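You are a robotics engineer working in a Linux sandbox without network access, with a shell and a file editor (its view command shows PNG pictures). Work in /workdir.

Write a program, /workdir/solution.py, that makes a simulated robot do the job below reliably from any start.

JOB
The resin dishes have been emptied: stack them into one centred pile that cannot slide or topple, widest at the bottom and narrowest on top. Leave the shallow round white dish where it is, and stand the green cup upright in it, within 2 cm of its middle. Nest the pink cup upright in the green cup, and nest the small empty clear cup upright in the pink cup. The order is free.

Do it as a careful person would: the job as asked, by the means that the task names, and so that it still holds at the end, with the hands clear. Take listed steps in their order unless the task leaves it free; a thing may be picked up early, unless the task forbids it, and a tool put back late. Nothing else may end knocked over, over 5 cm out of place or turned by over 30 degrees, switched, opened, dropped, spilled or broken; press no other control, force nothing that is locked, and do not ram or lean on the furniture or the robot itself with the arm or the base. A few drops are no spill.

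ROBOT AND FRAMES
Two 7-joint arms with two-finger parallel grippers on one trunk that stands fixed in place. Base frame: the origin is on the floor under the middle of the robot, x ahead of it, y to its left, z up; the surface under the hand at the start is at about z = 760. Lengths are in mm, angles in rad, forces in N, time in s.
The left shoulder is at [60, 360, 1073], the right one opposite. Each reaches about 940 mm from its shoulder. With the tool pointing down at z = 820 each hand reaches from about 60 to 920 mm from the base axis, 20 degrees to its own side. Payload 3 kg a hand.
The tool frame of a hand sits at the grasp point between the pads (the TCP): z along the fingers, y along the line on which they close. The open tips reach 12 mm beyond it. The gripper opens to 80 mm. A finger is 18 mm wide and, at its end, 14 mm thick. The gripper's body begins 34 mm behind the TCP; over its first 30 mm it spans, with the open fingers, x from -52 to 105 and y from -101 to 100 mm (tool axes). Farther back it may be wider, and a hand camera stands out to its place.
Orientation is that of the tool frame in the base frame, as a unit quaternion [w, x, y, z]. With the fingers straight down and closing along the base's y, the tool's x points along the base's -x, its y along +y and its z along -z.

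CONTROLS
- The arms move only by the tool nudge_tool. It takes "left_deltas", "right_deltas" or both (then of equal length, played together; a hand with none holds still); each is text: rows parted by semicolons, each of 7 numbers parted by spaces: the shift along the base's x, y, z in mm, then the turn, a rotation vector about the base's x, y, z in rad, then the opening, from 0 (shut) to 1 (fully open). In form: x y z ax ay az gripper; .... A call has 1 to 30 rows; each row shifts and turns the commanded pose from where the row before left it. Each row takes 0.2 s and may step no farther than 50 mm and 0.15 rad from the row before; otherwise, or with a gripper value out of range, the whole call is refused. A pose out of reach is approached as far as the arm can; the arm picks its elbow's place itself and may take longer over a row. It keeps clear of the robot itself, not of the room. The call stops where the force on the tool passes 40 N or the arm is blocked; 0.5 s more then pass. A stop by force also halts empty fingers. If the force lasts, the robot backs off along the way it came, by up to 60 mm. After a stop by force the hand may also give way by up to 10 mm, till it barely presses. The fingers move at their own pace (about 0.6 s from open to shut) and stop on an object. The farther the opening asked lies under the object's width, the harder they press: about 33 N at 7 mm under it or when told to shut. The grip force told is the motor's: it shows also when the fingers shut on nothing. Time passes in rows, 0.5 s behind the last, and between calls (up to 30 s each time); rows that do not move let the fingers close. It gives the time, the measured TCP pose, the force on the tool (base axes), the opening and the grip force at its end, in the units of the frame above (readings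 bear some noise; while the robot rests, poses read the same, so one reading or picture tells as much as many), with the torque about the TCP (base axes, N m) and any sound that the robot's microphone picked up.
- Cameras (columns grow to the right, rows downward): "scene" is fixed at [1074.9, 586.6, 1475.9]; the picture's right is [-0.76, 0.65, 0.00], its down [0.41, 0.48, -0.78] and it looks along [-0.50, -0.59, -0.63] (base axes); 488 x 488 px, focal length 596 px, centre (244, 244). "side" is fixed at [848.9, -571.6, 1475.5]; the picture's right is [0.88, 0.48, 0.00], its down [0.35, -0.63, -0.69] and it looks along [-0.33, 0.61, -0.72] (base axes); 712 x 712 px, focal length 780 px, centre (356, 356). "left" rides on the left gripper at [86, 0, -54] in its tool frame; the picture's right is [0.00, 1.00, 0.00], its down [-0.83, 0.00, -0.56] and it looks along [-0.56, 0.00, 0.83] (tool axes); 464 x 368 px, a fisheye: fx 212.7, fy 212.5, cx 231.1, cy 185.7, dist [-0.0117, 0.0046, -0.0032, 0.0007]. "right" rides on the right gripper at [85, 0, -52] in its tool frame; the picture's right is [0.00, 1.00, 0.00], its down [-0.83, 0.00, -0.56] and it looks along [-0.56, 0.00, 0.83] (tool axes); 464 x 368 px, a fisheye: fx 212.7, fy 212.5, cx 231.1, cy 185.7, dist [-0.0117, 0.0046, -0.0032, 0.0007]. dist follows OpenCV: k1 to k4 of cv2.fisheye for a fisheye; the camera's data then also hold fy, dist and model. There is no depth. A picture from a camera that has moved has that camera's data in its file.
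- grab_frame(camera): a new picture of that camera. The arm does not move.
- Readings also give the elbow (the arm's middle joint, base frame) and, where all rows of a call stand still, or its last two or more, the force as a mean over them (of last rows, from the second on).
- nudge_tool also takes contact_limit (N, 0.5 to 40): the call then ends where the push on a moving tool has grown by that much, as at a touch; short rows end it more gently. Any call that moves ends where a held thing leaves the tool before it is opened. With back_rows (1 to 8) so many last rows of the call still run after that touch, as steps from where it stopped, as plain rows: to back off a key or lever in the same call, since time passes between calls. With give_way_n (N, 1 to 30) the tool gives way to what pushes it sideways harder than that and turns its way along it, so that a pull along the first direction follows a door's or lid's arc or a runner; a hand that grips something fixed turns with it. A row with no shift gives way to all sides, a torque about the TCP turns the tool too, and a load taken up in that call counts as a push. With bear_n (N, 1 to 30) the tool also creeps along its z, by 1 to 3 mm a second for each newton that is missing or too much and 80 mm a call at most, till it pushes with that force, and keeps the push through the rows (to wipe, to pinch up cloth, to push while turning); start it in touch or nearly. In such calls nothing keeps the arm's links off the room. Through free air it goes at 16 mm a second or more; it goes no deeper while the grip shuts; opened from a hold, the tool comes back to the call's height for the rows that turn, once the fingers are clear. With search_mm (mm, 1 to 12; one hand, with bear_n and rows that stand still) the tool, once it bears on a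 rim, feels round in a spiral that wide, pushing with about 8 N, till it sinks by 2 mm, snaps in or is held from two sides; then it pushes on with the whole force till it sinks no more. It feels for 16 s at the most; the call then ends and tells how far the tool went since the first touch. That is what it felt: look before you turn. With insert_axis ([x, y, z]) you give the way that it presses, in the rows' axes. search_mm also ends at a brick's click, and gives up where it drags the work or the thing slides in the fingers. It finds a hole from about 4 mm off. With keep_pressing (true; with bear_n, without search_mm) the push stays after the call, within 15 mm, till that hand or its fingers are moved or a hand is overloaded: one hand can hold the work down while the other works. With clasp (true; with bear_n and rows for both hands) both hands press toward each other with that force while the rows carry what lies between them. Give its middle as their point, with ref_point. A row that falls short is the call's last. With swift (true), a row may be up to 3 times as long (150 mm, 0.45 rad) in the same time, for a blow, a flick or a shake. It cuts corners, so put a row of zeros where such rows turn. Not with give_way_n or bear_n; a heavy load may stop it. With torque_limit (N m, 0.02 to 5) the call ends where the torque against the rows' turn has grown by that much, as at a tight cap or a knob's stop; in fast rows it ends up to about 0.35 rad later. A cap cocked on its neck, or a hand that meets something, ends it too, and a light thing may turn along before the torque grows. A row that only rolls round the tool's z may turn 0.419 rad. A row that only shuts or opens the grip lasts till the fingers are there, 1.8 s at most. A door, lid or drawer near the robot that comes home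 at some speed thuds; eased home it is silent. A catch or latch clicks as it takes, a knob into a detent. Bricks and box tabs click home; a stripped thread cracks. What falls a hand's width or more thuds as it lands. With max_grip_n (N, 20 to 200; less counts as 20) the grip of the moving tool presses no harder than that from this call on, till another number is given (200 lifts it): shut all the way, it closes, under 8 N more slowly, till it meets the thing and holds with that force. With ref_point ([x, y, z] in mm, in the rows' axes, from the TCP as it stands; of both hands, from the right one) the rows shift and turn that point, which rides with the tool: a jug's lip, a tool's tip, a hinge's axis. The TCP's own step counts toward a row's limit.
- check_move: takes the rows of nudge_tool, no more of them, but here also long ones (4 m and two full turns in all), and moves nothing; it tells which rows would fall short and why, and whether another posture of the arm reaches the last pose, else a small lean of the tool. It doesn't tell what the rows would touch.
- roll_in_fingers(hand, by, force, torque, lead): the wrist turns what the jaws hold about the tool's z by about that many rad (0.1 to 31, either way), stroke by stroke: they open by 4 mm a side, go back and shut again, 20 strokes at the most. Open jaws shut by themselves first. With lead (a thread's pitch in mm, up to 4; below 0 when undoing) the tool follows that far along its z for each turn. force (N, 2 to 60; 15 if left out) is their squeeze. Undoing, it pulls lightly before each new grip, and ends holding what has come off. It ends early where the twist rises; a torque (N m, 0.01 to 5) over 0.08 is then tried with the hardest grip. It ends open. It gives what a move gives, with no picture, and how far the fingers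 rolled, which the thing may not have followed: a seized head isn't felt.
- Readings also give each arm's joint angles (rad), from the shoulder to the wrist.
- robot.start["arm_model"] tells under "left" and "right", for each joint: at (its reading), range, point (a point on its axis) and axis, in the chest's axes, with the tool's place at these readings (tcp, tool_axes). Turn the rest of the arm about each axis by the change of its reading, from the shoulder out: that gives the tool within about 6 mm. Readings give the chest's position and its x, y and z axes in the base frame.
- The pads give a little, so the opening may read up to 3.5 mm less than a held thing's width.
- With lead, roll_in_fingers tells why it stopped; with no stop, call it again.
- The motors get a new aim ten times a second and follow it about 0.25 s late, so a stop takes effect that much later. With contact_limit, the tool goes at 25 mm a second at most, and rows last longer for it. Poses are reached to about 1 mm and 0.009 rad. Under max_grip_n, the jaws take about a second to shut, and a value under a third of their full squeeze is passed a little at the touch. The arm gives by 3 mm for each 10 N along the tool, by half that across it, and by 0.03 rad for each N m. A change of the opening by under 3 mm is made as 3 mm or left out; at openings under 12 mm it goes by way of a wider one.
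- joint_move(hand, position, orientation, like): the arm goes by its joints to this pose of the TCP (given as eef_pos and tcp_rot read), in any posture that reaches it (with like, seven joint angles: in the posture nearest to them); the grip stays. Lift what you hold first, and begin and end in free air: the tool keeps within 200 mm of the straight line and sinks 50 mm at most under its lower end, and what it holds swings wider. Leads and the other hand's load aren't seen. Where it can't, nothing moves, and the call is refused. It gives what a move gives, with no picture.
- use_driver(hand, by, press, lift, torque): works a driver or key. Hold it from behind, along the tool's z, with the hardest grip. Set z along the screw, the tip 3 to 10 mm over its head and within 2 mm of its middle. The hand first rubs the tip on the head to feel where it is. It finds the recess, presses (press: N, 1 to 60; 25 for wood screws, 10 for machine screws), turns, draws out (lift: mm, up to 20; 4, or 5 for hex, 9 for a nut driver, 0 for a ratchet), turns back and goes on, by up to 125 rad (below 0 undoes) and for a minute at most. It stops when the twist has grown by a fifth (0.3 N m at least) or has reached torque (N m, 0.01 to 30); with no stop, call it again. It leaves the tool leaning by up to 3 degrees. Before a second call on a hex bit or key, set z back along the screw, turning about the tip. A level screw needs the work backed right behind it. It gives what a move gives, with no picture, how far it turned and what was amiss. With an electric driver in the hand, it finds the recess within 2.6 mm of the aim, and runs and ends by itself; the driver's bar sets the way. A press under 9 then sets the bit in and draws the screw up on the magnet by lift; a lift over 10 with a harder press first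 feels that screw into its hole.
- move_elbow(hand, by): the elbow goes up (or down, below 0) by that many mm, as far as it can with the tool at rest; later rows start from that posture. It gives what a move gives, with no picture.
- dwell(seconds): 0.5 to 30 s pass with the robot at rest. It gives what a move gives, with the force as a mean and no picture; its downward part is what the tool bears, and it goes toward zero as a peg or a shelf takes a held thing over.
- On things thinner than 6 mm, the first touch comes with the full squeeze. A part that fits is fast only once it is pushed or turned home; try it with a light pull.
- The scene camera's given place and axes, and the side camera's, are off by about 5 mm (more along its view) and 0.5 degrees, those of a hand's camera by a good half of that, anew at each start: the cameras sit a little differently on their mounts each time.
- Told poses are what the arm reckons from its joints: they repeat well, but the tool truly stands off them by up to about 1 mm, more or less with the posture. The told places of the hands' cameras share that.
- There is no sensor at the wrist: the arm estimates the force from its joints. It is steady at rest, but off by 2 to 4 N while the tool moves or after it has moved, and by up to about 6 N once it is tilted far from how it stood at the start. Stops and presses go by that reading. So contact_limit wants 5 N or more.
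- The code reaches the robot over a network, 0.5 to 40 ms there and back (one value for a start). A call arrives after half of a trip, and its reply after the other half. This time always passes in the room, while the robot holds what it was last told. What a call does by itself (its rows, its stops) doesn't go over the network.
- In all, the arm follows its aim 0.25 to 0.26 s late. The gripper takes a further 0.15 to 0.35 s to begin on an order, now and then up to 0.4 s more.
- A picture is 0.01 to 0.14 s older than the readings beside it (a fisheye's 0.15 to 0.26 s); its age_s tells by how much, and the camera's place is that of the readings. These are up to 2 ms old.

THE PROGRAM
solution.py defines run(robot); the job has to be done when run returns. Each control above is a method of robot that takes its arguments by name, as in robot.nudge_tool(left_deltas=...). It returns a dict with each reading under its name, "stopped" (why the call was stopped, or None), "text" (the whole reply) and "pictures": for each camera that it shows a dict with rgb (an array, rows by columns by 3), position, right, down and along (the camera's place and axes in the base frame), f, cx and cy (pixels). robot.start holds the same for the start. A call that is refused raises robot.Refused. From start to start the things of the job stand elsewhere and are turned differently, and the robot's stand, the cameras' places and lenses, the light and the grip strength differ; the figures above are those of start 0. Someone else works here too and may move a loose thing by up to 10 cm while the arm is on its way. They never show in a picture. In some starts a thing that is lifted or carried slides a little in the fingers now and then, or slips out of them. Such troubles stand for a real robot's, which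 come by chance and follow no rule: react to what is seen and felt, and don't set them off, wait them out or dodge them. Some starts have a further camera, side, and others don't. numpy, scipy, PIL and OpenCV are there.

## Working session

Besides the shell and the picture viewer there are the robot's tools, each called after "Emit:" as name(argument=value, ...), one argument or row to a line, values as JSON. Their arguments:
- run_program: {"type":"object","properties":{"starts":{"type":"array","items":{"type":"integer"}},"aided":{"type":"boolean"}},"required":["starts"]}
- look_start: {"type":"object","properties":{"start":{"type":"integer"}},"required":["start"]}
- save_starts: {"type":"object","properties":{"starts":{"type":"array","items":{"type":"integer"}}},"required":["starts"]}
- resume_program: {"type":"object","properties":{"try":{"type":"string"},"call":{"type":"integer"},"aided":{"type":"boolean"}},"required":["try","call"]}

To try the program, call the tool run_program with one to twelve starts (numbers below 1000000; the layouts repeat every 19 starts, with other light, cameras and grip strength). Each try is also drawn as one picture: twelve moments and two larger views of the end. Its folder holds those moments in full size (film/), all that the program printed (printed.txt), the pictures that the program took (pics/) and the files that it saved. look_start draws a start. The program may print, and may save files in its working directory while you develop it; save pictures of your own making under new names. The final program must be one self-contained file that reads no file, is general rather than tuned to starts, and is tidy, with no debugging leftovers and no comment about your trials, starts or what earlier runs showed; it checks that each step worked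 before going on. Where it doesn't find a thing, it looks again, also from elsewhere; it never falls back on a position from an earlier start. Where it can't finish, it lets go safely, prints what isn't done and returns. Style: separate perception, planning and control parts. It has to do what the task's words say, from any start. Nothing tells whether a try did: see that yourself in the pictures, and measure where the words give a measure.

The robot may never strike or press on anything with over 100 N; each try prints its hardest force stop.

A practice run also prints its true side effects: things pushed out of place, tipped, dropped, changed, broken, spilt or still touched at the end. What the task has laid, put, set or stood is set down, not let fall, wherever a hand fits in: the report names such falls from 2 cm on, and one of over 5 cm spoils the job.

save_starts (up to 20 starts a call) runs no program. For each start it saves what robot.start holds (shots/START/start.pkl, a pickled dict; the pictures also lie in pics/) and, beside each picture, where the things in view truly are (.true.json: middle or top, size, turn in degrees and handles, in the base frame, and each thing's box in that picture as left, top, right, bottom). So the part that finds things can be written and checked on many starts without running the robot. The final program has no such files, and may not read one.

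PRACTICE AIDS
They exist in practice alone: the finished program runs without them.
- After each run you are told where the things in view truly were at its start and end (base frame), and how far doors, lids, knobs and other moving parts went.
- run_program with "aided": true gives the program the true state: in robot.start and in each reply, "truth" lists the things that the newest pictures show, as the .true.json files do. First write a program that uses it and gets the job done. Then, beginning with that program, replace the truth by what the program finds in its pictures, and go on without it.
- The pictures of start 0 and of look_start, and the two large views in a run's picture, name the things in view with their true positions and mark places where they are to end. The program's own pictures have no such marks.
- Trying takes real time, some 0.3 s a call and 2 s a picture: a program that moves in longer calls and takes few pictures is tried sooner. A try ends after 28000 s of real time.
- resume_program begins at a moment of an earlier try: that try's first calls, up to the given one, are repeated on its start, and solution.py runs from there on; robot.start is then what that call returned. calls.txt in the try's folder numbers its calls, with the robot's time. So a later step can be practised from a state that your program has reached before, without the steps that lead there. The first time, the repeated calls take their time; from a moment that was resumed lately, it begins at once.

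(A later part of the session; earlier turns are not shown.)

```bash
cd /workdir && cat build.sh && wc -l src/*.py && cat src/a_things.py src/b_perception.py
```

```text
#!/bin/bash
cd /workdir; cat src/*.py > solution.py
if [ "$1" = dev ]; then cat $2 dev/logwrap.py >> solution.py; fi
python3 -m py_compile solution.py && wc -l solution.py
  158 src/a_things.py
  305 src/b_perception.py
  198 src/c_planning.py
  118 src/d_control.py
  267 src/e_job.py
 1046 total
"""Stack the resin dishes: green cup in the white dish, pink cup in the green, clear cup in the pink.

Parts: the things and their geometry, perception (outlines fitted to the hand cameras' pictures),
planning (grips, routes and viewpoints), control (arm moves) and the job that ties them together.
Lengths are in mm, angles in rad, forces in N, all in the robot's base frame.
"""
import copy
import itertools
from dataclasses import dataclass, replace

import cv2
import numpy as np
from scipy.spatial.transform import Rotation

# ======================================================================================
# Things and geometry
# ======================================================================================

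TABLE_Z = 760.0
UP = np.array([0.0, 0.0, 1.0])
WORK_AREA = np.array([[400.0, -640.0], [920.0, 640.0]])


@dataclass(frozen=True)
class Shape:
    """A round vessel with a straight wall."""

    name: str
    foot_radius: float
    rim_radius: float
    height: float
    seat: float = 0.0  # how far its foot is over the table in the finished pile
    sunk: float = 0.0  # how much of its height is then inside the vessel below
    grip_depth: float = 0.0  # how far under its rim the TCP takes it
    hue: float | None = None  # None for white or clear
    clear: bool = False
    soft: bool = False

    def radius(self, height):
        return self.foot_radius + self.taper * height

    @property
    def taper(self):
        return (self.rim_radius - self.foot_radius) / self.height


DISH = Shape("white dish", 50, 50, 17)
DISH_LIP_RADIUS, DISH_FLOOR_RADIUS, DISH_FLOOR = 47.0, 45.5, 4.0
GREEN = Shape("green cup", 29, 37, 55, seat=4, sunk=13, grip_depth=8, hue=np.radians(150), soft=True)
PINK = Shape("pink cup", 29, 37, 55, seat=28, sunk=31, grip_depth=7, hue=np.radians(-20), soft=True)
CLEAR = Shape("clear cup", 25.5, 33.5, 65, seat=34, sunk=49, grip_depth=3, clear=True)
PILE = (DISH, GREEN, PINK, CLEAR)
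BELOW = dict(zip(PILE[1:], PILE))


@dataclass(frozen=True, eq=False)
class Thing:
    """A vessel at a place. The axis runs from foot to rim; the score tells how well it was seen."""

    shape: Shape
    centre: np.ndarray
    axis: np.ndarray
    score: float = 0.0

    @classmethod
    def standing(cls, shape, xy, raised=0.0):
        return cls(shape, np.r_[xy, TABLE_Z + raised + shape.height / 2], UP)

    @property
    def xy(self):
        return self.centre[:2]

    @property
    def tilt(self):
        return np.arccos(np.clip(self.axis[2], -1, 1))

    @property
    def foot(self):
        return self.centre - self.axis * self.shape.height / 2

    @property
    def top(self):
        return self.hull()[:, 2].max()

    @property
    def spread(self):
        """The radius of the patch of table that it covers."""
        return distance(self.hull()[:, :2], self.xy).max()

    def holds(self, cup):
        """Whether the cup stands upright, centred and all the way down in this vessel."""
        rise = cup.foot[2] - self.foot[2] - (cup.shape.seat - self.shape.seat)
        return distance(cup.xy, self.xy) < 8 and abs(rise) < 7 and max(cup.tilt, self.tilt) < 0.12

    def hull(self, margin=0.0):
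        """Points round the foot, the waist and the rim."""
        shape = self.shape
        points = np.vstack([ring(shape.radius(h) + margin, h, 16)
                            for h in (-margin, shape.height / 2, shape.height + margin)])
        return self.foot + points @ frames_along(self.axis[None])[0].T


@dataclass(frozen=True, eq=False)
class Pose:
    """A pose of the TCP, or with leading dimensions many of them."""

    position: np.ndarray
    rotation: np.ndarray

    @property
    def yaw(self):
        """The heading of the side of the hand that faces away from its camera."""
        return np.arctan2(-self.rotation[..., 0, 1], self.rotation[..., 1, 1])

    def shifted(self, by):
        return Pose(self.position + by, self.rotation)

    def at_height(self, z):
        return self.shifted((z - self.position[..., 2:]) * UP)

    def to_base(self, points):
        return self.position[..., None, :] + points @ np.swapaxes(self.rotation, -1, -2)

    def to_tool(self, points):
        return (points - self.position[..., None, :]) @ self.rotation

    def gap(self, other):
        """How far apart two poses are, a turn counted as the way of a point 150 mm out."""
        turn = Rotation.from_matrix(self.rotation @ other.rotation.T).magnitude()
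        return distance(self.position, other.position) + 150 * turn


def ring(radius, height, count):
    angles = np.linspace(0, 2 * np.pi, count + 1)
    return np.stack([radius * np.cos(angles), radius * np.sin(angles), np.full(count + 1, height)], -1)


def direction(heading, tilt):
    """Unit vectors that lean from the vertical by tilt, toward heading."""
    heading, tilt = np.broadcast_arrays(heading, tilt)
    return np.stack([np.sin(tilt) * np.cos(heading), np.sin(tilt) * np.sin(heading), np.cos(tilt)], -1)


def frames_along(axes):
    """For each axis, a rotation whose z is that axis and whose y is level."""
    heading = np.arctan2(axes[:, 1], axes[:, 0])
    y = direction(heading + np.pi / 2, np.pi / 2)
    return np.stack([np.cross(y, axes), y, axes], -1)


def grid(*ranges):
    return np.stack(np.meshgrid(*ranges, indexing="ij"), -1).reshape(-1, len(ranges))


def distance(a, b):
    return np.linalg.norm(np.subtract(a, b), axis=-1)


# ======================================================================================
# Perception
# ======================================================================================

PAD_CENTRE = np.array([2.2, 44.0, 1.9])  # middle of what the camera sees of an open finger's pad, tool frame
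SEEN = 0.36  # the score from which an outline counts as seen
GLIMPSED = 0.3  # the score that will do for a half hidden thing at its known place
CERTAIN = 0.47  # the score from which no other explanation is sought
UNSEEN = 0.2  # what the hidden part of an outline scores


def blur(image, sigma):
    return cv2.GaussianBlur(image, (0, 0), sigma)


def sample(image, pixels):
    return cv2.remap(image, pixels.astype(np.float32), None, cv2.INTER_LINEAR)


class Fisheye:
    """The geometry of one picture of a hand camera."""

    def __init__(self, picture, shift=0.0):
        self.eye = np.asarray(picture["position"], float) + shift
        self.axes = np.array([picture["right"], picture["down"], picture["along"]], float)
        self.focal = np.array([picture["f"], picture["fy"]])
        self.middle = np.array([picture["cx"], picture["cy"]])
        self.distortion = np.r_[picture["dist"][::-1], 1.0]

    def project(self, points):
        local = (points - self.eye) @ self.axes.T
        radius = np.hypot(local[..., 0], local[..., 1]) + 1e-9
        angle = np.arctan2(radius, local[..., 2])
        scale = angle * np.polyval(self.distortion, angle ** 2) / radius
        return self.middle + self.focal * local[..., :2] * scale[..., None]

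    def ray(self, pixel):
        flat = (pixel - self.middle) / self.focal
        angle = radius = np.linalg.norm(flat)
        for _ in range(5):
            angle = radius / np.polyval(self.distortion, angle ** 2)
        return np.r_[np.sin(angle) * flat / radius, np.cos(angle)] @ self.axes


class Mount:
    """Finds how far a hand camera sits off its told place, from where it sees the open black pads."""

    def __init__(self):
        self.brightness = []
        self.shift = np.zeros(3)

    def update(self, picture, pose):
        grey = picture["rgb"].mean(2)
        self.brightness = self.brightness[-7:] + [grey / np.percentile(grey, 75)]
        dark = (np.percentile(self.brightness, 80, axis=0) < 0.35).astype(np.uint8)
        _, _, stats, blobs = cv2.connectedComponentsWithStats(cv2.morphologyEx(dark, cv2.MORPH_OPEN, np.ones((3, 3))))
        blobs = blobs[(stats[:, cv2.CC_STAT_AREA] > 400) & (stats[:, cv2.CC_STAT_AREA] < 2000)]
        if len(blobs) < 2:
            return
        lens = Fisheye(picture)
        pads = pose.to_base(PAD_CENTRE * [[1, 1, 1], [1, -1, 1]])
        rays = [lens.ray(blobs[np.argmin(distance(blobs, lens.project(pad)))]) for pad in pads]
        across = [np.eye(3) - np.outer(ray, ray) for ray in rays]
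        eye = np.linalg.lstsq(np.vstack(across), np.r_[across[0] @ pads[0], across[1] @ pads[1]], rcond=None)[0]
        if distance(eye, lens.eye) < 16:
            self.shift = (eye - lens.eye) @ pose.rotation


class View:
    """A picture made ready for fitting: edge directions, colours, and which pixels show the scene."""

    def __init__(self, picture, shift, pose, width):
        self.pose, self.width = pose, width
        self.lens = Fisheye(picture, pose.rotation @ shift)
        rgb = picture["rgb"].astype(np.float32)
        rows, columns = np.indices(rgb.shape[:2])
        self.free = (distance(np.dstack([columns, rows]), self.lens.middle) < picture["cx"] - 6).astype(np.float32)
        self._cover_gripper()
        grey, free = rgb.mean(2), self.free > 0
        white = np.median(rgb[free & (grey >= np.median(grey[free]))], axis=0)
        red, green, blue = np.moveaxis(rgb / white, 2, 0)
        self.light = (red + green + blue) / 3
        chroma = np.dstack([red - (green + blue) / 2, 0.866 * (green - blue)])
        self.colour = chroma / (self.light[..., None] + 0.15)
        self.edges = self._edge_field(np.dstack([self.light, 1.5 * chroma]))
        self.wide_edges = blur(self.edges, 2.0)

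    def _cover(self, points):
        cv2.fillConvexPoly(self.free, cv2.convexHull(self.lens.project(points).round().astype(np.int32)), 0)

    def _cover_gripper(self):
        half = self.width / 2
        tip = [(x, half + y, z) for x in (-10, 10) for y in (-1, 15) for z in (13, -11)]
        link = [(x, half + y, z) for x in (-11, 11) for y, z in ((2, -10), (15, -2), (28, -22), (28, -40), (8, -40))]
        for part, side in itertools.product((tip, link), (-1, 1)):
            self._cover(self.pose.to_base(np.array(part) * [1, side, 1]))
        body = self.lens.project(self.pose.to_base(np.linspace((24, -110, -33), (24, 110, -33), 23)))
        height, width = self.free.shape
        corners = [(width, body[-1, 1]), (width, height), (0, height), (0, body[0, 1])]
        cv2.fillPoly(self.free, [np.vstack([body, corners]).round().astype(np.int32)], 0)

    def _edge_field(self, channels):
        """Per pixel (cos 2a, sin 2a) of the normal of a step or thin line, weighed against its surroundings."""
        channels = blur(channels, 0.8)
        gx, gy = (cv2.Sobel(channels, cv2.CV_32F, *order) / 8 for order in ((1, 0), (0, 1)))
        xx, xy, yy = (cv2.Sobel(channels[..., 0], cv2.CV_32F, *order) / 4 for order in ((2, 0), (1, 1), (0, 2)))
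        jxx = (gx * gx).sum(2) + xx * xx + xy * xy
        jyy = (gy * gy).sum(2) + yy * yy + xy * xy
        jxy = (gx * gy).sum(2) + xy * (xx + yy)
        energy = jxx + jyy
        noise = 4 * np.median(energy[self.free > 0]) + 0.004 ** 2
        return np.dstack([jxx - jyy, 2 * jxy]) / (energy + blur(energy, 3.0) + noise)[..., None]

    def paint(self, shape):
        """Per pixel, from 0 to 1: whether it has the shape's colour."""
        if shape.hue is None:
            return np.clip(2 - np.linalg.norm(self.colour, axis=2) / 0.08, 0, 1)
        along = self.colour @ np.float32([np.cos(shape.hue), np.sin(shape.hue)])
        across = self.colour @ np.float32([-np.sin(shape.hue), np.cos(shape.hue)])
        return np.clip((along - 1.5 * np.abs(across) - 0.02) / 0.06, 0, 1)

    def shows_bare_table(self, spots, radius):
        """For each spot, whether the table round it is in sight and has nothing on it."""
        disc = np.vstack([ring(r, TABLE_Z, int(r)) for r in np.arange(4, radius, 5)])
        plain = (np.linalg.norm(self.edges, axis=2) < 0.4) & (self.paint(DISH) > 0.5) & (self.light > 0.5)
        pixels = self.lens.project(np.pad(spots, ((0, 0), (0, 1)))[:, None] + disc)
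        return sample(plain * self.free, pixels).mean(1) > 0.985

    def without(self, things):
        """The same view with these things left out of account."""
        view = copy.copy(self)
        view.free = self.free.copy()
        for thing in things:
            points = thing.hull(margin=2.0)
            if ((points - self.lens.eye) @ self.lens.axes[2]).min() > 0:
                view._cover(points)
        return view


def outline(shape, eyes, sunk):
    """The edges of a vessel seen from each eye (in the vessel's frame), as (polyline, segments in sight)."""
    def circle(radius, height):
        return ring(radius, height, 36)[None]

    spokes = ring(1, 0, 72)[1::2, :2]
    facing = (eyes[:, :2] @ spokes.T > shape.radius(eyes[:, 2:])) | shape.clear
    if shape is DISH:
        share = ((shape.height - DISH_FLOOR) / (eyes[:, 2] - DISH_FLOOR))[:, None, None]
        at_rim = spokes * DISH_FLOOR_RADIUS * (1 - share) + eyes[:, None, :2] * share
        floor_shows = np.linalg.norm(at_rim, axis=2) < DISH_LIP_RADIUS - 1
        return [(circle(DISH_FLOOR_RADIUS, DISH_FLOOR), floor_shows),
                (circle(DISH_LIP_RADIUS, shape.height), np.where(floor_shows, 0.3, 1.0)),
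                (circle(shape.foot_radius, 0), 0.5 * facing)]
    parts = [(circle(shape.rim_radius, shape.height), facing | (eyes[:, 2:] > shape.height))]
    if not sunk:
        parts.append((circle(shape.foot_radius, 0), facing | (eyes[:, 2:] < 0)))
    ratio = shape.radius(eyes[:, 2:]) / (np.linalg.norm(eyes[:, :2], axis=1, keepdims=True) + 1e-9)
    heights = np.linspace(sunk, shape.height, 7)
    for side in (-1, 1):
        angle = np.arctan2(eyes[:, 1:2], eyes[:, :1]) + side * np.arccos(np.clip(ratio, -1, 1))
        line = np.cos(angle) * shape.radius(heights), np.sin(angle) * shape.radius(heights), heights
        parts.append((np.stack(np.broadcast_arrays(*line), -1), np.abs(ratio) < 1))
    return parts


class Matcher:
    """Scores poses of one vessel by how well their outline and colour agree with some views."""

    def __init__(self, views, shape, sunk=0.0, squash=np.eye(3)):
        self.shape, self.sunk, self.squash = shape, sunk, squash
        self.maps = [(view.lens, np.dstack([view.edges, view.free]), np.dstack([view.wide_edges, view.free]),
                      np.dstack([view.paint(shape), view.free])) for view in views]
        self.probes = np.vstack([ring(0.8 * shape.radius(h), h, 8)[:-1]
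                                 for h in (shape.height, (shape.height + sunk) / 2)])

    def __call__(self, centres, axes, wide=False):
        return np.concatenate([self._score(centres[i:i + 2000], axes[i:i + 2000], wide)
                               for i in range(0, len(centres), 2000)])

    def _score(self, centres, axes, wide):
        feet = centres - axes * self.shape.height / 2
        to_base = (self.squash @ frames_along(axes)).transpose(0, 2, 1)
        to_vessel = np.linalg.inv(to_base)
        total, weight = np.zeros((2, len(centres)))
        for lens, sharp_edges, wide_edges, paint in self.maps:
            eyes = ((lens.eye - feet)[:, None] @ to_vessel)[:, 0]
            agreement, shown, whole = np.zeros((3, len(centres)))
            for points, in_sight in outline(self.shape, eyes, self.sunk):
                pixels = lens.project(feet[:, None] + points @ to_base)
                du, dv = np.moveaxis(np.diff(pixels, axis=1), 2, 0)
                length = np.hypot(du, dv) + 1e-9
                found = sample(wide_edges if wide else sharp_edges, (pixels[:, 1:] + pixels[:, :-1]) / 2)
                cos2, sin2, free = np.moveaxis(found, 2, 0)
                agreement += (in_sight * free * (cos2 * (dv * dv - du * du) - 2 * sin2 * du * dv) / length).sum(1)
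                shown += (in_sight * free * length).sum(1)
                whole += (in_sight * length).sum(1)
            score = (agreement + (0.1 if wide else UNSEEN) * (whole - shown)) / whole
            if not (self.shape.clear and self.sunk):
                value, free = np.moveaxis(sample(paint, lens.project(feet[:, None] + self.probes @ to_base)), 2, 0)
                score *= np.clip(((value * free).sum(1) + 0.3) / (free.sum(1) + 1) / 0.6, 0, 1)
            total += shown * score
            weight += shown
        return total / (weight + 1)


def best_fit(matcher, pose_of, candidates, spread, keep=12, cost=0.0):
    """The best pose of a family. pose_of turns rows of parameters into centres and axes. The best of the
    candidates, which lie about spread apart, are improved by ever smaller random steps. cost is what a
    unit of each parameter takes off the score."""
    def merit(rows, wide=False):
        return matcher(*pose_of(rows), wide) - (np.abs(rows) * cost).sum(1)

    ranked, seeds = candidates[np.argsort(-merit(candidates, wide=True))[:40 * keep]], []
    while len(ranked) and len(seeds) < keep:
        seeds.append(ranked[0])
        ranked = ranked[(np.abs(ranked - ranked[0]) > 1.5 * np.asarray(spread)).any(1)]
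    seeds, size, random = np.array(seeds), len(spread), np.random.default_rng(0)
    for scale in np.geomspace(0.7, 0.02, 4 * size + 2):
        steps = np.vstack([np.zeros(size), random.normal(size=(12 * size, size)) * spread * scale])
        trials = seeds[:, None] + steps
        merits = merit(trials.reshape(-1, size)).reshape(len(seeds), -1)
        seeds, merits = trials[np.arange(len(seeds)), merits.argmax(1)], merits.max(1)
        seeds = seeds[merits >= merits.max() - 0.4 * scale]
    centres, axes = pose_of(seeds[[merit(seeds).argmax()]])
    return Thing(matcher.shape, centres[0], axes[0], matcher(centres, axes)[0])


def around(xy, reach):
    return np.array([xy - reach, xy + reach])


def fit_standing(views, shape, area, seated=False):
    """The vessel upright within the area: on the table, or at its height in the pile."""
    def pose_of(rows):
        return np.c_[rows, np.full(len(rows), z)], np.tile(UP, (len(rows), 1))

    z = TABLE_Z + shape.height / 2 + (shape.seat if seated else 0)
    matcher = Matcher(views, shape, shape.sunk if seated else 0)
    return best_fit(matcher, pose_of, grid(*(np.arange(*span, 3.0) for span in area.T)), (3, 3))


def fit_lying(views, shape, area):
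    """The cup on its side on the table, within the area."""
    def pose_of(rows):
        return np.c_[rows[:, :2], np.full(len(rows), z)], direction(rows[:, 2], tilt)

    tilt = np.pi / 2 - np.arctan(shape.taper)
    z = TABLE_Z + shape.radius(shape.height / 2) * np.sin(tilt)
    candidates = grid(*(np.arange(*span, 6.0) for span in area.T), np.arange(24) * np.pi / 12)
    return best_fit(Matcher(views, shape), pose_of, candidates, (6, 6, np.pi / 12), keep=24)


def fit_leaning(views, shape, support):
    """The cup at any angle in, on or against the pile whose top is the support."""
    def pose_of(rows):
        return rows[:, :3], Rotation.from_rotvec(np.pad(rows[:, 3:], ((0, 0), (0, 1)))).apply(UP)

    low = np.r_[support.xy - 85, TABLE_Z + 28, -1.8, -1.8]
    high = np.r_[support.xy + 85, support.top + 40, 1.8, 1.8]
    candidates = np.random.default_rng(0).uniform(low, high, (400000, 5))
    return best_fit(Matcher(views, shape), pose_of, candidates, (6, 6, 6, 0.2, 0.2), keep=60)


def fit_held(view, expected):
    """The cup between the fingers, near where it is expected: it may have slid, or swung about the pads."""
    def pose_of(rows):
        axes = Rotation.from_rotvec(rows[:, 3:] * closing).apply(expected.axis)
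        return expected.centre + (expected.axis - axes) * lever + rows[:, :3] @ view.pose.rotation.T, axes

    shape, closing = expected.shape, view.pose.rotation[:, 1]
    lever = shape.height / 2 - shape.grip_depth
    dent = max(0.0, 1 - (view.width - 1) / (2 * shape.rim_radius)) if shape.soft else 0.0
    matcher = Matcher([view], shape, squash=np.eye(3) - dent * np.outer(closing, closing))
    candidates = grid(np.arange(-12, 13, 2.0), [0.0], np.arange(-8, 15, 2.0), np.arange(-10, 11) * 0.07)
    return best_fit(matcher, pose_of, candidates, (2, 1, 2, 0.07), cost=(0.004, 0.004, 0.002, 0.15))


def locate(views, shape, area, known, enough=CERTAIN):
    """The vessel within the area, however it stands or lies, or None. known has the other vessels.
    The likelier ways to stand are tried first, till one scores enough."""
    def fits():
        standing = fit_standing(on_table, shape, area)
        if not support or distance(standing.xy, support.xy) > support.spread:
            yield standing, 0.0
        if support:
            yield fit_standing(views, shape, around(support.xy, 20), seated=True), 0.0
        if shape is not DISH:
            yield fit_lying(on_table, shape, area), 0.02
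        if support:
            yield fit_leaning(views, shape, support), 0.04

    others = [thing for thing in known.values() if thing.shape is not shape]
    on_table = views if shape.hue is not None else [view.without(others) for view in views]
    support = known.get(BELOW.get(shape))
    if support and not np.all((area[0] - 60 < support.xy) & (support.xy < area[1] + 60)):
        support = None
    best, best_merit = None, SEEN
    for thing, doubt in fits():
        if thing.score - doubt > best_merit:
            best, best_merit = thing, thing.score - doubt
        if best_merit > enough:
            break
    return best
```

```bash
cd /workdir && cat src/c_planning.py src/d_control.py
```

```text
# ======================================================================================
# Planning
# ======================================================================================

SAFE_Z = TABLE_Z + 170  # the empty hand travels with its TCP this high, over the whole pile
CARRY_GAP = 28.0  # a carried cup clears the table, and the flat things on it, by this much
PASS_GAP = 10.0  # and other vessels by this much
FINGERS_DOWN = np.diag([-1.0, 1.0, -1.0])
HAND_BOXES = np.array([[(-52, -101, -200), (110, 101, -34)],  # body and camera, tool frame
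                       [(-10, 40, -34), (10, 66, 12)],  # open fingers
                       [(-10, -66, -34), (10, -40, 12)]], float)
HAND_CORNERS = np.vstack([grid(*box.T) for box in HAND_BOXES])
YAWS = np.linspace(-np.pi, np.pi, 36, endpoint=False)
PILE_PITCHES = (0.0, 0.17, 0.3, 0.42)  # leaning the hand outward lengthens its reach
RIGHTING_PITCHES = (0.0, 0.2, 0.4, 0.55, -0.3, -0.6, -0.85, -1.0)


def turn(axis, angle):
    return Rotation.from_rotvec(np.multiply.outer(angle, axis)).as_matrix()


def upright_pose(xy, z, yaw=0.0):
    return Pose(np.r_[xy, z], turn(UP, yaw) @ FINGERS_DOWN)


@dataclass(frozen=True, eq=False)
class Grip:
    """How a cup sits between the fingers, which close across it just under its rim."""

    shape: Shape
    pitch: float  # between the fingers and the cup's axis, about the closing line
    offset: np.ndarray  # the cup's centre in the tool frame

    @classmethod
    def planned(cls, shape, pitch):
        rim_rise = shape.grip_depth * np.cos(pitch) + shape.rim_radius * abs(np.sin(pitch))
        lever = shape.height / 2 - shape.grip_depth
        return cls(shape, pitch, lever * np.array([np.sin(pitch), 0, np.cos(pitch)]) + max(0, rim_rise - 27) * UP)

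    @classmethod
    def seen(cls, cup, pose):
        axis = cup.axis @ pose.rotation
        return cls(cup.shape, np.arctan2(-axis[0], -axis[2]), pose.to_tool(cup.centre[None])[0])

    def cup_at(self, pose):
        axis = -np.array([np.sin(self.pitch), 0, np.cos(self.pitch)])
        return Thing(self.shape, pose.to_base(self.offset[None])[0], pose.rotation @ axis)

    def pose_for(self, cup, yaw):
        """The pose (or, for many yaws, the poses) in which this grip has the cup at that place."""
        x = np.cross(direction(yaw + np.pi / 2, np.pi / 2), cup.axis)
        x /= np.linalg.norm(x, axis=-1, keepdims=True)
        frame = np.stack(np.broadcast_arrays(x, np.cross(cup.axis, x), cup.axis), -1)
        rotation = frame @ turn([0, -1, 0], self.pitch) @ FINGERS_DOWN
        return Pose(cup.centre - rotation @ self.offset, rotation)


def hand_clearance(pose, things):
    """How far the open hand stays from the table and the things."""
    gap = pose.to_base(HAND_CORNERS)[..., 2].min(-1) - TABLE_Z
    for thing in things:
        points = pose.to_tool(thing.hull())[..., None, :]
        outside = np.maximum(0, np.maximum(HAND_BOXES[:, 0] - points, points - HAND_BOXES[:, 1]))
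        gap = np.minimum(gap, np.linalg.norm(outside, axis=-1).min((-1, -2)))
    return gap


class Reach:
    """What one arm can reach, and how easily."""

    LONGEST = 706.0  # from the shoulder to the wrist
    WRIST_BEHIND, WRIST_ASIDE = 207.0, 88.0  # from the TCP: along the tool, and across it toward the shoulder

    def __init__(self, side):
        self.sign = 1 if side == "left" else -1
        self.shoulder = np.array([60.0, 360.0 * self.sign, 1073.0])
        self.middle_twist = -self.sign * np.pi / 4

    def azimuth(self, position):
        return np.arctan2(position[..., 1] - self.shoulder[1], position[..., 0] - self.shoulder[0])

    def twist(self, pose):
        """The hand's yaw against the arm's direction, counted within the last joint's range."""
        from_middle = pose.yaw - self.azimuth(pose.position) - self.middle_twist
        return (from_middle + np.pi) % (2 * np.pi) - np.pi + self.middle_twist

    def stretch(self, pose):
        fingers = pose.rotation[..., 2]
        arm = pose.position - self.WRIST_BEHIND * fingers - self.shoulder
        along = (arm * fingers).sum(-1)
        return np.hypot(np.linalg.norm(np.cross(arm, fingers), axis=-1) - self.WRIST_ASIDE, along)

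    def effort(self, pose, obstacles):
        """A cost of coming down to the pose: infinite where that can't be done."""
        stretch = np.maximum(self.stretch(pose), self.stretch(pose.at_height(SAFE_Z)))
        twist, gap, roll = self.twist(pose), hand_clearance(pose, obstacles), np.abs(pose.rotation[..., 2, 1])
        cost = np.abs(twist) + np.maximum(0, stretch - 670) / 20 + np.maximum(0, 30 - gap) / 5 + 10 * roll
        possible = (stretch < self.LONGEST) & (np.abs(twist - self.middle_twist) < 2.65) & (gap > 2) & (roll < 0.3)
        return np.where(possible, cost, np.inf)

    def best_yaw(self, grip, cup, obstacles):
        efforts = self.effort(grip.pose_for(cup, YAWS), obstacles)
        return YAWS[efforts.argmin()], efforts.min() + 3 * abs(grip.pitch)

    def viewpoint(self, xy, ahead, aside, z=SAFE_Z):
        """An upright pose so far beyond and beside the spot, drawn in toward the shoulder if need be."""
        yaw = self.azimuth(xy)
        pose = upright_pose(xy, z, yaw).shifted(turn(UP, yaw) @ [ahead, aside, 0])
        return pose.shifted(-direction(yaw, np.pi / 2) * max(0, self.stretch(pose) - self.LONGEST + 15))

    def steps(self, poses, step, angle=0.12):
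        """Evenly spaced poses from the first pose through the others. The hand turns the way its wrist can."""
        result = []
        for start, end in itertools.pairwise(poses):
            first, last = (self.azimuth(pose.position) + self.twist(pose) for pose in (start, end))
            lean = turn(UP, -first) @ start.rotation
            change = Rotation.from_matrix(turn(UP, -last) @ end.rotation @ lean.T).as_rotvec()
            count = max(distance(start.position, end.position) / step, (abs(last - first) + distance(change, 0)) / angle)
            for share in np.linspace(0, 1, int(count) + 2)[1:]:
                result.append(Pose(start.position + share * (end.position - start.position),
                                   turn(UP, first + share * (last - first)) @ turn(change, share) @ lean))
        return result


@dataclass(frozen=True, eq=False)
class Transfer:
    """One pick and place."""

    side: str
    grip: Grip
    pick_yaw: float
    goal: Thing
    place_yaw: float
    effort: float


def transfers(cup, goal, obstacles, reaches):
    """All ways to take the cup and stand it at the goal."""
    into_pile = goal.foot[2] > TABLE_Z + 1
    if into_pile and cup.tilt > 0.6:
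        return
    for (side, reach), pitch in itertools.product(reaches.items(), RIGHTING_PITCHES if cup.tilt > 0.6 else PILE_PITCHES):
        grip = Grip.planned(cup.shape, pitch)
        pick_yaw, pick_effort = reach.best_yaw(grip, cup, obstacles)
        if np.isfinite(pick_effort):
            place_yaw, place_effort = reach.best_yaw(grip, goal, obstacles)
            if np.isfinite(place_effort):
                yield Transfer(side, grip, pick_yaw, goal, place_yaw, pick_effort + place_effort)


def plan_transfers(cup, seat, obstacles, spots, reaches):
    """Ways toward the seat, the best first: straight there, or to a free spot from where it goes on better.
    With no seat, ways to a free spot."""
    plans = list(transfers(cup, seat, obstacles, reaches)) if seat else []
    for spot in spots[distance(spots, cup.xy) + distance(spots, (seat or cup).xy) < distance(cup.xy, (seat or cup).xy) + 250]:
        halfway = Thing.standing(cup.shape, spot)
        onward = min((plan.effort for plan in transfers(halfway, seat, obstacles, reaches)), default=np.inf) if seat else 0
        extra = 8 + onward + distance(spot, cup.xy) / 200
        if np.isfinite(extra):
            plans += [replace(plan, effort=plan.effort + extra) for plan in transfers(cup, halfway, obstacles, reaches)]
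    return sorted(plans, key=lambda plan: plan.effort)


def carry_height(pose, grip, obstacles):
    """The lowest height of the TCP at which the hand and its cup clear everything at this place."""
    cup = grip.cup_at(pose)
    beneath = [thing.top + PASS_GAP for thing in obstacles if distance(thing.xy, cup.xy) < thing.spread + cup.spread + 15]
    lowest = pose.position[2] - cup.hull()[:, 2].min() + max([TABLE_Z + CARRY_GAP] + beneath)
    heights = lowest + np.arange(0, 120, 5.0)
    close = hand_clearance(Pose(np.c_[np.tile(pose.position[:2], (len(heights), 1)), heights], pose.rotation), obstacles) < 20
    return heights[close].max() + 5 if close.any() else lowest


def carry_route(reach, start, end, grip, obstacles, spots):
    """A way for a held cup to over the end pose: low over the table, round other vessels where that is
    short, else over them."""
    def over(corners):
        poses = [start] + reach.steps(corners, 20)
        places = np.array([pose.position[:2] for pose in poses])
        needed = np.array([carry_height(pose, grip, obstacles) for pose in poses])
        heights = (needed - 1.2 * distance(places[:, None], places)).max(1)
        route = [pose.at_height(z) for pose, z in zip(poses, heights)]
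        lengths = distance(places[1:], places[:-1])
        beyond_reach = max(reach.stretch(pose) for pose in route) > reach.LONGEST + 6
        return (lengths * (1 + (heights[1:] - heights.min()) / 15)).sum() + 1e4 * beyond_reach, route

    ends = np.array([start.position[:2], end.position[:2]])
    legs = distance(spots[:, None], ends)
    options = [over([start, end])]
    for spot, (first, second) in zip(spots, legs):
        if first + second < distance(*ends) + 100 and min(first, second) > 60:
            turned = reach.steps([start, end], 20)
            halfway = turned[int(len(turned) * first / (first + second))]
            cost, route = over([start, Pose(np.r_[spot, halfway.position[2]], halfway.rotation), end])
            options.append((cost + 40, route))
    return min(options, key=lambda option: option[0])[1]


# ======================================================================================
# Control
# ======================================================================================

FULL_WIDTH, HOLD_WIDTH = 80.0, 59.0  # openings: the second squeezes a silicone cup lightly
FAST, CARRYING, SLOW = 40.0, 20.0, 8.0  # mm a row


class Setback(Exception):
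    """A step did not work; the job looks again and goes on."""


class Arm:
    """Moves one arm, works its fingers and takes its camera's pictures."""

    def __init__(self, robot, side):
        self.robot, self.side = robot, side
        self.reach, self.mount = Reach(side), Mount()
        self.readings = robot.start
        self.opening = FULL_WIDTH
        self.parked = False
        if side in robot.start["pictures"]:
            self.mount.update(robot.start["pictures"][side], self.pose)

    @property
    def pose(self):
        w, x, y, z = self.readings[f"{self.side}_tcp_rot"]
        return Pose(np.array(self.readings[f"{self.side}_eef_pos"], float), Rotation.from_quat([x, y, z, w]).as_matrix())

    @property
    def width(self):
        return self.readings[f"{self.side}_grip_width"]

    @property
    def grip_force(self):
        return self.readings[f"{self.side}_grip_force"]

    @property
    def holding(self):
        return self.opening < FULL_WIDTH and self.grip_force > 1.5

    def look(self, pads_in_sight=True):
        picture = self.robot.grab_frame(camera=self.side)["pictures"][self.side]
        if pads_in_sight and self.width > FULL_WIDTH - 1:
            self.mount.update(picture, self.pose)
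        return View(picture, self.mount.shift, self.pose, self.width)

    def _rows(self, poses):
        rows = [np.r_[end.position - start.position, Rotation.from_matrix(end.rotation @ start.rotation.T).as_rotvec(),
                      self.opening / FULL_WIDTH] for start, end in itertools.pairwise([self.pose] + poses)]
        return {f"{self.side}_deltas": "; ".join(" ".join(f"{value:.4f}" for value in row) for row in rows)}

    def can_follow(self, corners):
        poses = self.reach.steps([self.pose] + corners, step=200, angle=0.8)
        return len(poses) <= 30 and "short" not in self.robot.check_move(**self._rows(poses))["text"]

    def follow(self, corners, step, **options):
        """Go through the poses. Tells whether the last was reached; raises Setback if a held cup is lost."""
        loaded, self.parked = self.holding, False
        ahead = self.reach.steps([self.pose] + corners, step)
        while ahead:
            poses = self.reach.steps([self.pose] + ahead[:24], step + 2, angle=0.14)[:29]
            self.readings = self.robot.nudge_tool(**self._rows(poses + poses[-1:]), **options)
            stopped = self.readings["stopped"]
            if loaded and (stopped or not self.holding):
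                self.readings = self.robot.dwell(seconds=1.0)
            if loaded and not self.holding:
                raise Setback("the cup slipped out of the fingers")
            if stopped and "left the tool" not in stopped:
                return False
            done = 1 + np.argmin([self.pose.gap(pose) for pose in ahead[:24]]) if stopped else 24
            ahead = ahead[done:]
        return self.pose.gap(corners[-1]) < 8

    def go(self, corners, step=FAST):
        if not self.follow(corners, step):
            raise Setback(f"the {self.side} arm did not get where it was sent")

    def settle(self, pose):
        """Take out what a longer move has left of an error."""
        for _ in range(2):
            if self.pose.gap(pose) > 1.0:
                self.go([pose], SLOW)

    def way_to(self, pose):
        """The way for the empty hand: up, across at a safe height, and down."""
        return [self.pose.at_height(max(SAFE_Z, self.pose.position[2])), pose.at_height(max(SAFE_Z, pose.position[2])), pose]

    def travel(self, pose):
        corners = self.way_to(pose)
        self.go([end for start, end in itertools.pairwise([self.pose] + corners) if start.gap(end) > 1] or [pose])

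    def set_fingers(self, opening):
        self.opening = opening
        self.readings = self.robot.nudge_tool(**self._rows([self.pose] * 2), max_grip_n=20)

    def take_hold(self):
        """Close on a cup and wait till its wall has given and the grip is steady. Tells whether it is held."""
        self.set_fingers(HOLD_WIDTH)
        grips = []
        while len(grips) < 3 or len(grips) < 10 and np.ptp(grips[-3:], axis=0).max() > 2:
            self.readings = self.robot.dwell(seconds=0.5)
            grips.append((2 * self.width, self.grip_force))
        return self.holding

    def let_go(self):
        """Open the fingers and draw them straight up, slowly till they are over the rim."""
        if self.opening < FULL_WIDTH:
            self.set_fingers(FULL_WIDTH)
        if self.pose.position[2] < SAFE_Z - 40:
            self.follow([self.pose.shifted(40 * UP)], CARRYING)

    def park(self):
        if not self.parked:
            self.travel(upright_pose([480, 480 * self.reach.sign], SAFE_Z + 90))
            self.parked = True
```

```bash
cd /workdir && cat src/e_job.py dev/logwrap.py dev/digest.py
```

```text
# ======================================================================================
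# The job
# ======================================================================================

SURVEYS = ((660, 220, 1020), (600, 60, 980), (700, 420, 980), (780, 150, 980))  # x, y to the arm's side, z
NEARBY = 130.0  # how far a thing is sought round the place where it was
MOST_ROUNDS = 20


class Job:
    """Keeps track of where the vessels are, and moves one cup after the other into the pile."""

    def __init__(self, robot):
        self.arms = {side: Arm(robot, side) for side in ("left", "right")}
        self.reaches = {side: arm.reach for side, arm in self.arms.items()}
        self.things = {}  # shape -> the vessel as last seen
        self.hunches = {}  # shape -> where to look first for a vessel that has to be seen again
        self.bare_spots = np.empty((0, 2))

    # ---- what is known

    def others(self, shape):
        return [thing for thing in self.things.values() if thing.shape is not shape]

    def nested(self, shape):
        below = BELOW[shape]
        return shape in self.things and below in self.things and self.things[below].holds(self.things[shape])

    def undone(self):
        return [cup for cup in PILE[1:] if not self.nested(cup)]

    def free_spots(self, shape):
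        spots = self.bare_spots
        for thing in self.others(shape):
            spots = spots[distance(spots, thing.xy) > thing.spread + 70]
        return spots

    def doubt(self, shape, xy):
        self.things.pop(shape, None)
        self.hunches[shape] = xy

    # ---- looking

    def use(self, side):
        for arm in self.arms.values():
            if arm.side != side:
                arm.park()
        return self.arms[side]

    def survey(self, x, y, z):
        """Look over the table with both hands for the vessels that are not known."""
        views = []
        for arm in self.arms.values():
            if y < 200:
                self.use(arm.side)
            arm.travel(upright_pose([x, y * arm.reach.sign], z))
            views.append(arm.look())
        spots = grid(*(np.arange(*span, 40.0) for span in WORK_AREA.T))
        bare = np.any([view.shows_bare_table(spots, 55) for view in views], axis=0)
        self.bare_spots = np.unique(np.vstack([self.bare_spots, spots[bare]]), axis=0)
        for shape in (GREEN, PINK, CLEAR, DISH):
            if shape not in self.things and (thing := locate(views, shape, WORK_AREA, self.things, SEEN)):
                self.things[shape] = thing

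    def inspect(self, shape, xy):
        """Look closely, from two sides, for the vessel near a spot. Tells whether it is there."""
        arm = self.use(min(self.arms.values(), key=lambda a: distance(a.reach.shoulder[:2], xy) + 200 * a.parked).side)
        views = []
        for ahead, aside in ((0, -45), (50, 45)):
            arm.travel(arm.reach.viewpoint(xy, ahead, aside * arm.reach.sign))
            views.append(arm.look())
        self.things.pop(shape, None)
        if thing := locate(views, shape, around(xy, NEARBY), self.things):
            self.things[shape] = thing
        return thing is not None

    def find(self, shape):
        """Look where the vessel should be, then over the table from one place after another."""
        if shape in self.hunches and self.inspect(shape, self.hunches.pop(shape)):
            return True
        for place in SURVEYS:
            self.survey(*place)
            if shape in self.things and self.inspect(shape, self.things[shape].xy):
                return True
        return False

    # ---- moving a cup

    def choose_transfer(self, cup, seat):
        plans = plan_transfers(cup, seat, self.others(cup.shape), self.free_spots(cup.shape), self.reaches)
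        for plan in plans[:40]:
            arm = self.use(plan.side)
            pick, place = plan.grip.pose_for(cup, plan.pick_yaw), plan.grip.pose_for(plan.goal, plan.place_yaw)
            if arm.can_follow(arm.way_to(pick) + [pick.shifted(50 * UP), place.shifted(70 * UP), place]):
                return plan
        raise Setback(f"neither arm can move the {cup.shape.name}")

    def confirm(self, cup, views):
        """The cup as these views show it, if it is still about where it was."""
        seen = locate(views, cup.shape, around(cup.xy, NEARBY), self.things)
        if seen is None:
            self.doubt(cup.shape, cup.xy)
            raise Setback(f"the {cup.shape.name} is not where it was")
        self.things[cup.shape] = seen
        if distance(seen.centre, cup.centre) > 15 or distance(seen.axis, cup.axis) > 0.25:
            raise Setback(f"the {cup.shape.name} has moved")
        return seen

    def pick(self, arm, cup, plan):
        """Come down round the cup in stages, looking at each, and close on it."""
        arm.travel(plan.grip.pose_for(cup, plan.pick_yaw).at_height(SAFE_Z))
        cup = self.confirm(cup, [high := arm.look()])
        pose = plan.grip.pose_for(cup, plan.pick_yaw)
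        arm.go([pose.shifted(UP * (cup.top + 30 - pose.position[2]))], CARRYING)
        cup = self.confirm(cup, [high, arm.look()])
        pose = plan.grip.pose_for(cup, plan.pick_yaw)
        arm.settle(pose.at_height(arm.pose.position[2]))
        self.doubt(cup.shape, cup.xy)
        if not arm.follow([pose], SLOW, contact_limit=10):
            raise Setback(f"the fingers met something on the way down to the {cup.shape.name}")
        between = fit_held(arm.look(pads_in_sight=False), cup)
        if between.score < SEEN or distance(between.centre, cup.centre) > 8:
            raise Setback(f"the {cup.shape.name} is not between the fingers")
        if not arm.take_hold():
            raise Setback(f"the fingers did not take hold of the {cup.shape.name}")

    def check_grip(self, view, grip):
        """How the cup sits in the fingers now. Small swings are within the error of the picture."""
        held = fit_held(view, grip.cup_at(view.pose))
        if held.score < SEEN:
            return grip
        seen = Grip.seen(held, view.pose)
        return seen if abs(seen.pitch - grip.pitch) > 0.03 else replace(seen, pitch=grip.pitch)

    def carry(self, arm, grip, goal):
        """Take the held cup to over the goal. Returns the yaw at which it is to be set down."""
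        obstacles = self.others(grip.shape)
        yaw, effort = arm.reach.best_yaw(grip, goal, obstacles)
        if not np.isfinite(effort):
            raise Setback(f"the place for the {grip.shape.name} is out of reach")
        end = grip.pose_for(goal, yaw)
        arm.go(carry_route(arm.reach, arm.pose, end, grip, obstacles, self.free_spots(grip.shape)), CARRYING)
        return yaw

    def sight_support(self, arm, view, grip):
        """The vessel that the held cup goes into. If the cup may be hiding it, look from beside it."""
        support, start = self.things[BELOW[grip.shape]], arm.pose
        for ahead in (None, 70, -70):
            if ahead:
                aside = start.shifted(direction(start.yaw, np.pi / 2) * ahead + 15 * UP)
                if arm.reach.stretch(aside) > Reach.LONGEST:
                    continue
                arm.go([aside], CARRYING)
                view = arm.look()
            hidden = [grip.cup_at(view.pose)] + ([] if support.shape.hue else self.others(support.shape))
            seen = fit_standing([view.without(hidden)], support.shape, around(support.xy, NEARBY), seated=True)
            if seen.score > SEEN or seen.score > GLIMPSED and distance(seen.xy, support.xy) < 6:
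                return seen
        self.doubt(support.shape, support.xy)
        raise Setback(f"the {support.shape.name} is not where it was")

    def aim(self, arm, grip, goal):
        """Bring the held cup over the vessel it goes into, until a picture shows both where they should be."""
        for _ in range(4):
            yaw = self.carry(arm, grip, goal)
            view = arm.look()
            grip = self.check_grip(view, grip)
            support = self.sight_support(arm, view, grip)
            moved = distance(support.xy, self.things[support.shape].xy)
            self.things[support.shape] = support
            if moved > 8:
                for lower in PILE[:PILE.index(support.shape)]:
                    self.things[lower] = Thing.standing(lower, support.xy, lower.seat)
            goal = Thing.standing(grip.shape, support.xy, grip.shape.seat)
            if distance(grip.cup_at(arm.pose).xy, goal.xy) < 12:
                return grip, grip.pose_for(goal, yaw)
        raise Setback(f"the {grip.shape.name} could not be lined up")

    def set_down(self, arm, pose):
        """Lower the held cup to the pose and let go of it there."""
        arm.settle(pose.at_height(arm.pose.position[2]))
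        arm.follow([pose.shifted(0.5 * UP)], SLOW, contact_limit=12)
        if arm.pose.position[2] - pose.position[2] > 12:
            raise Setback("the cup met something on its way down")
        arm.let_go()

    def put_aside(self, arm, grip):
        """Stand the held cup on the nearest free spot in reach."""
        spots, obstacles = self.free_spots(grip.shape), self.others(grip.shape)
        for spot in spots[np.argsort(distance(spots, arm.pose.position[:2]))]:
            goal = Thing.standing(grip.shape, spot)
            if np.isfinite(arm.reach.best_yaw(grip, goal, obstacles)[1]):
                return self.set_down(arm, grip.pose_for(goal, self.carry(arm, grip, goal)))

    def transfer(self, cup, seat):
        plan = self.choose_transfer(cup, seat)
        arm, grip = self.use(plan.side), plan.grip
        try:
            self.pick(arm, cup, plan)
            arm.go([arm.pose.at_height(carry_height(arm.pose, grip, self.others(cup.shape)))], CARRYING)
            grip = self.check_grip(arm.look(), grip)
            if plan.goal is seat:
                grip, pose = self.aim(arm, grip, seat)
            else:
                yaw = self.carry(arm, grip, plan.goal)
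                grip = self.check_grip(arm.look(), grip)
                pose = grip.pose_for(plan.goal, yaw)
            self.set_down(arm, pose)
        except Setback:
            if arm.holding:
                self.put_aside(arm, grip)
            raise
        finally:
            if cup.shape not in self.things:
                self.hunches[cup.shape] = grip.cup_at(arm.pose).xy
            arm.let_go()

    # ---- the whole

    def advance(self):
        """Do the next thing that the pile needs. Tells whether there is more to try."""
        if self.hunches:
            self.find(next(iter(self.hunches)))
            return True
        if not self.undone():
            return False
        shape = self.undone()[0]
        below = BELOW[shape]
        for needed in (below, shape):
            if needed not in self.things:
                return self.find(needed)
        inside = [cup for cup in PILE[PILE.index(shape) + 1:]
                  if cup in self.things and distance(self.things[cup].xy, self.things[shape].xy) < 40]
        if inside:
            self.transfer(self.things[inside[-1]], None)
        else:
            self.transfer(self.things[shape], Thing.standing(shape, self.things[below].xy, shape.seat))
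        return True

    def work(self):
        self.survey(*SURVEYS[0])
        if DISH in self.things:
            self.doubt(DISH, self.things[DISH].xy)
        for _ in range(MOST_ROUNDS):
            try:
                if not self.advance():
                    break
            except Setback as setback:
                print(f"Setback: {setback}.")

    def finish(self):
        for arm in self.arms.values():
            arm.let_go()
            arm.park()


def run(robot):
    job = Job(robot)
    for step in (job.work, job.finish):
        try:
            step()
        except (Setback, robot.Refused) as trouble:
            print(f"Stopped: {trouble}.")
    for cup in job.undone():
        print(f"Not done: the {cup.name} is not nested in the {BELOW[cup].name}.")
    if not job.undone():
        print("Done: the green, pink and clear cups are nested in the white dish.")


# ---- development wrapper -------------------------------------------------
import pickle as _pk, sys as _sys, time as _time, traceback as _tb
_inner_run = run
_N={'green silicone cup':GREEN,'pink silicone cup':PINK,'spare cup':CLEAR,'coaster mould':DISH}
_T={}; _S={'t':0,'n':0}
def _stack(d):
    fr=_sys._getframe(d); names=[]
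    while fr and len(names)<9:
        if not fr.f_code.co_name.startswith(('_','<')): names.append(fr.f_code.co_name)
        fr=fr.f_back
    return names
class _Logged:
    def __init__(s, robot):
        s._r = robot; s.start = robot.start; s.Refused = robot.Refused; s.log = [('start', {}, robot.start, '')]
    def __getattr__(s, name):
        f = getattr(s._r, name)
        def call(**kw):
            r = f(**kw); names=_stack(2); _S['n']+=1; _S['t']=r.get('time',_S['t'])
            s.log.append((name, kw, r, '<'.join(names) + ':'))
            if r.get('stopped'): print('  #%d t%.1f STOP %s: %s'%(_S['n'],_S['t'],'<'.join(names[:4]),r['stopped']))
            if name=='check_move' and 'short' in r['text']: print('  check',r['text'])
            if name=='grab_frame':
                for t in r.get('truth',[]):
                    if t['name'] in _N: _T[_N[t['name']]]=t
            return r
        return call
def _traced(f):
    def g(*a,**k):
        t0=_time.process_time(); r=f(*a,**k); dt=_time.process_time()-t0
        sh=r.shape if r else a[1]; t=_T.get(sh)
        if f.__name__=='fit_standing' and _stack(2)[0]=='fits': return r
        s='  #%d t%.1f %s %s %s'%(_S['n'],_S['t'],f.__name__,_stack(2)[0],sh.name)
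        if r: s+=' %s tilt %.0f score %.2f'%(r.centre.round(1),np.degrees(r.tilt),r.score)
        else: s+=' NONE'
        if t: s+=' | err %s true tilt %s'%((r.centre-t['centre']).round(1) if r else t['centre'],t['tilt'])
        print(s+' (%.1fs)'%dt); return r
    return g
locate=_traced(locate); fit_held=_traced(fit_held); fit_standing=_traced(fit_standing)
_choose=Job.choose_transfer
def _ct(self,cup,seat):
    t0=_time.process_time(); p=_choose(self,cup,seat)
    print('PLAN',cup.shape.name,p.side,'pitch',p.grip.pitch,'yaws %.2f %.2f'%(p.pick_yaw,p.place_yaw),'seat' if p.goal is seat else p.goal.xy,'effort %.1f (%.1fs)'%(p.effort,_time.process_time()-t0)); return p
Job.choose_transfer=_ct
def run(robot):
    np.set_printoptions(suppress=True)
    w = _Logged(robot)
    out = _sys.stdout; _sys.stdout = open('out.txt', 'w')
    try:
        _inner_run(w)
    except Exception:
        _tb.print_exc(file=_sys.stdout); raise
    finally:
        print('END',[(t['centre'],t['tilt']) for t in map(_T.get,PILE) if t])
        _sys.stdout.close(); _sys.stdout = out
        _pk.dump(w.log, open('log.pkl', 'wb'))
        print(''.join(l for l in open('out.txt') if l.startswith(('Setback','Stopped','Not done','Done'))),end='')
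import sys,glob,re
for run in sorted(glob.glob(sys.argv[1]+'*')):
    print('==',run)
    for l in open(run+'/out.txt'):
        l=l.rstrip()
        m=re.search(r'score ([\d.]+) \| err \[(.*?)\] true tilt (\S+)',l)
        if m:
            e=[abs(float(x)) for x in m.group(2).split()]; sc=float(m.group(1)); sv='survey' in l
            if max(e)<(5 if sv else 2.8) and sc>(0.39 if ('sight' in l or sv) else 0.43) and float(m.group(3))<4 and ' tilt 0 ' in l or (max(e)<2.8 and 'fit_held' in l and sc>0.43 and float(m.group(3))<4): continue
        if l.startswith('PLAN') and 'pitch 0.0 ' in l and 'seat' in l: continue
        if l.startswith('Done'): continue
        print(l[:200])
```

```bash
cd /workdir && ./build.sh dev && cp -r src src_v2 && ls runs | tail -15
```

```text
1104 solution.py
009_start7
009_start9
010_start12
011_start12
011_start22
011_start23
011_start24
011_start25
011_start27
011_start29
011_start30
011_start32
011_start33
011_start34
011_start35
```

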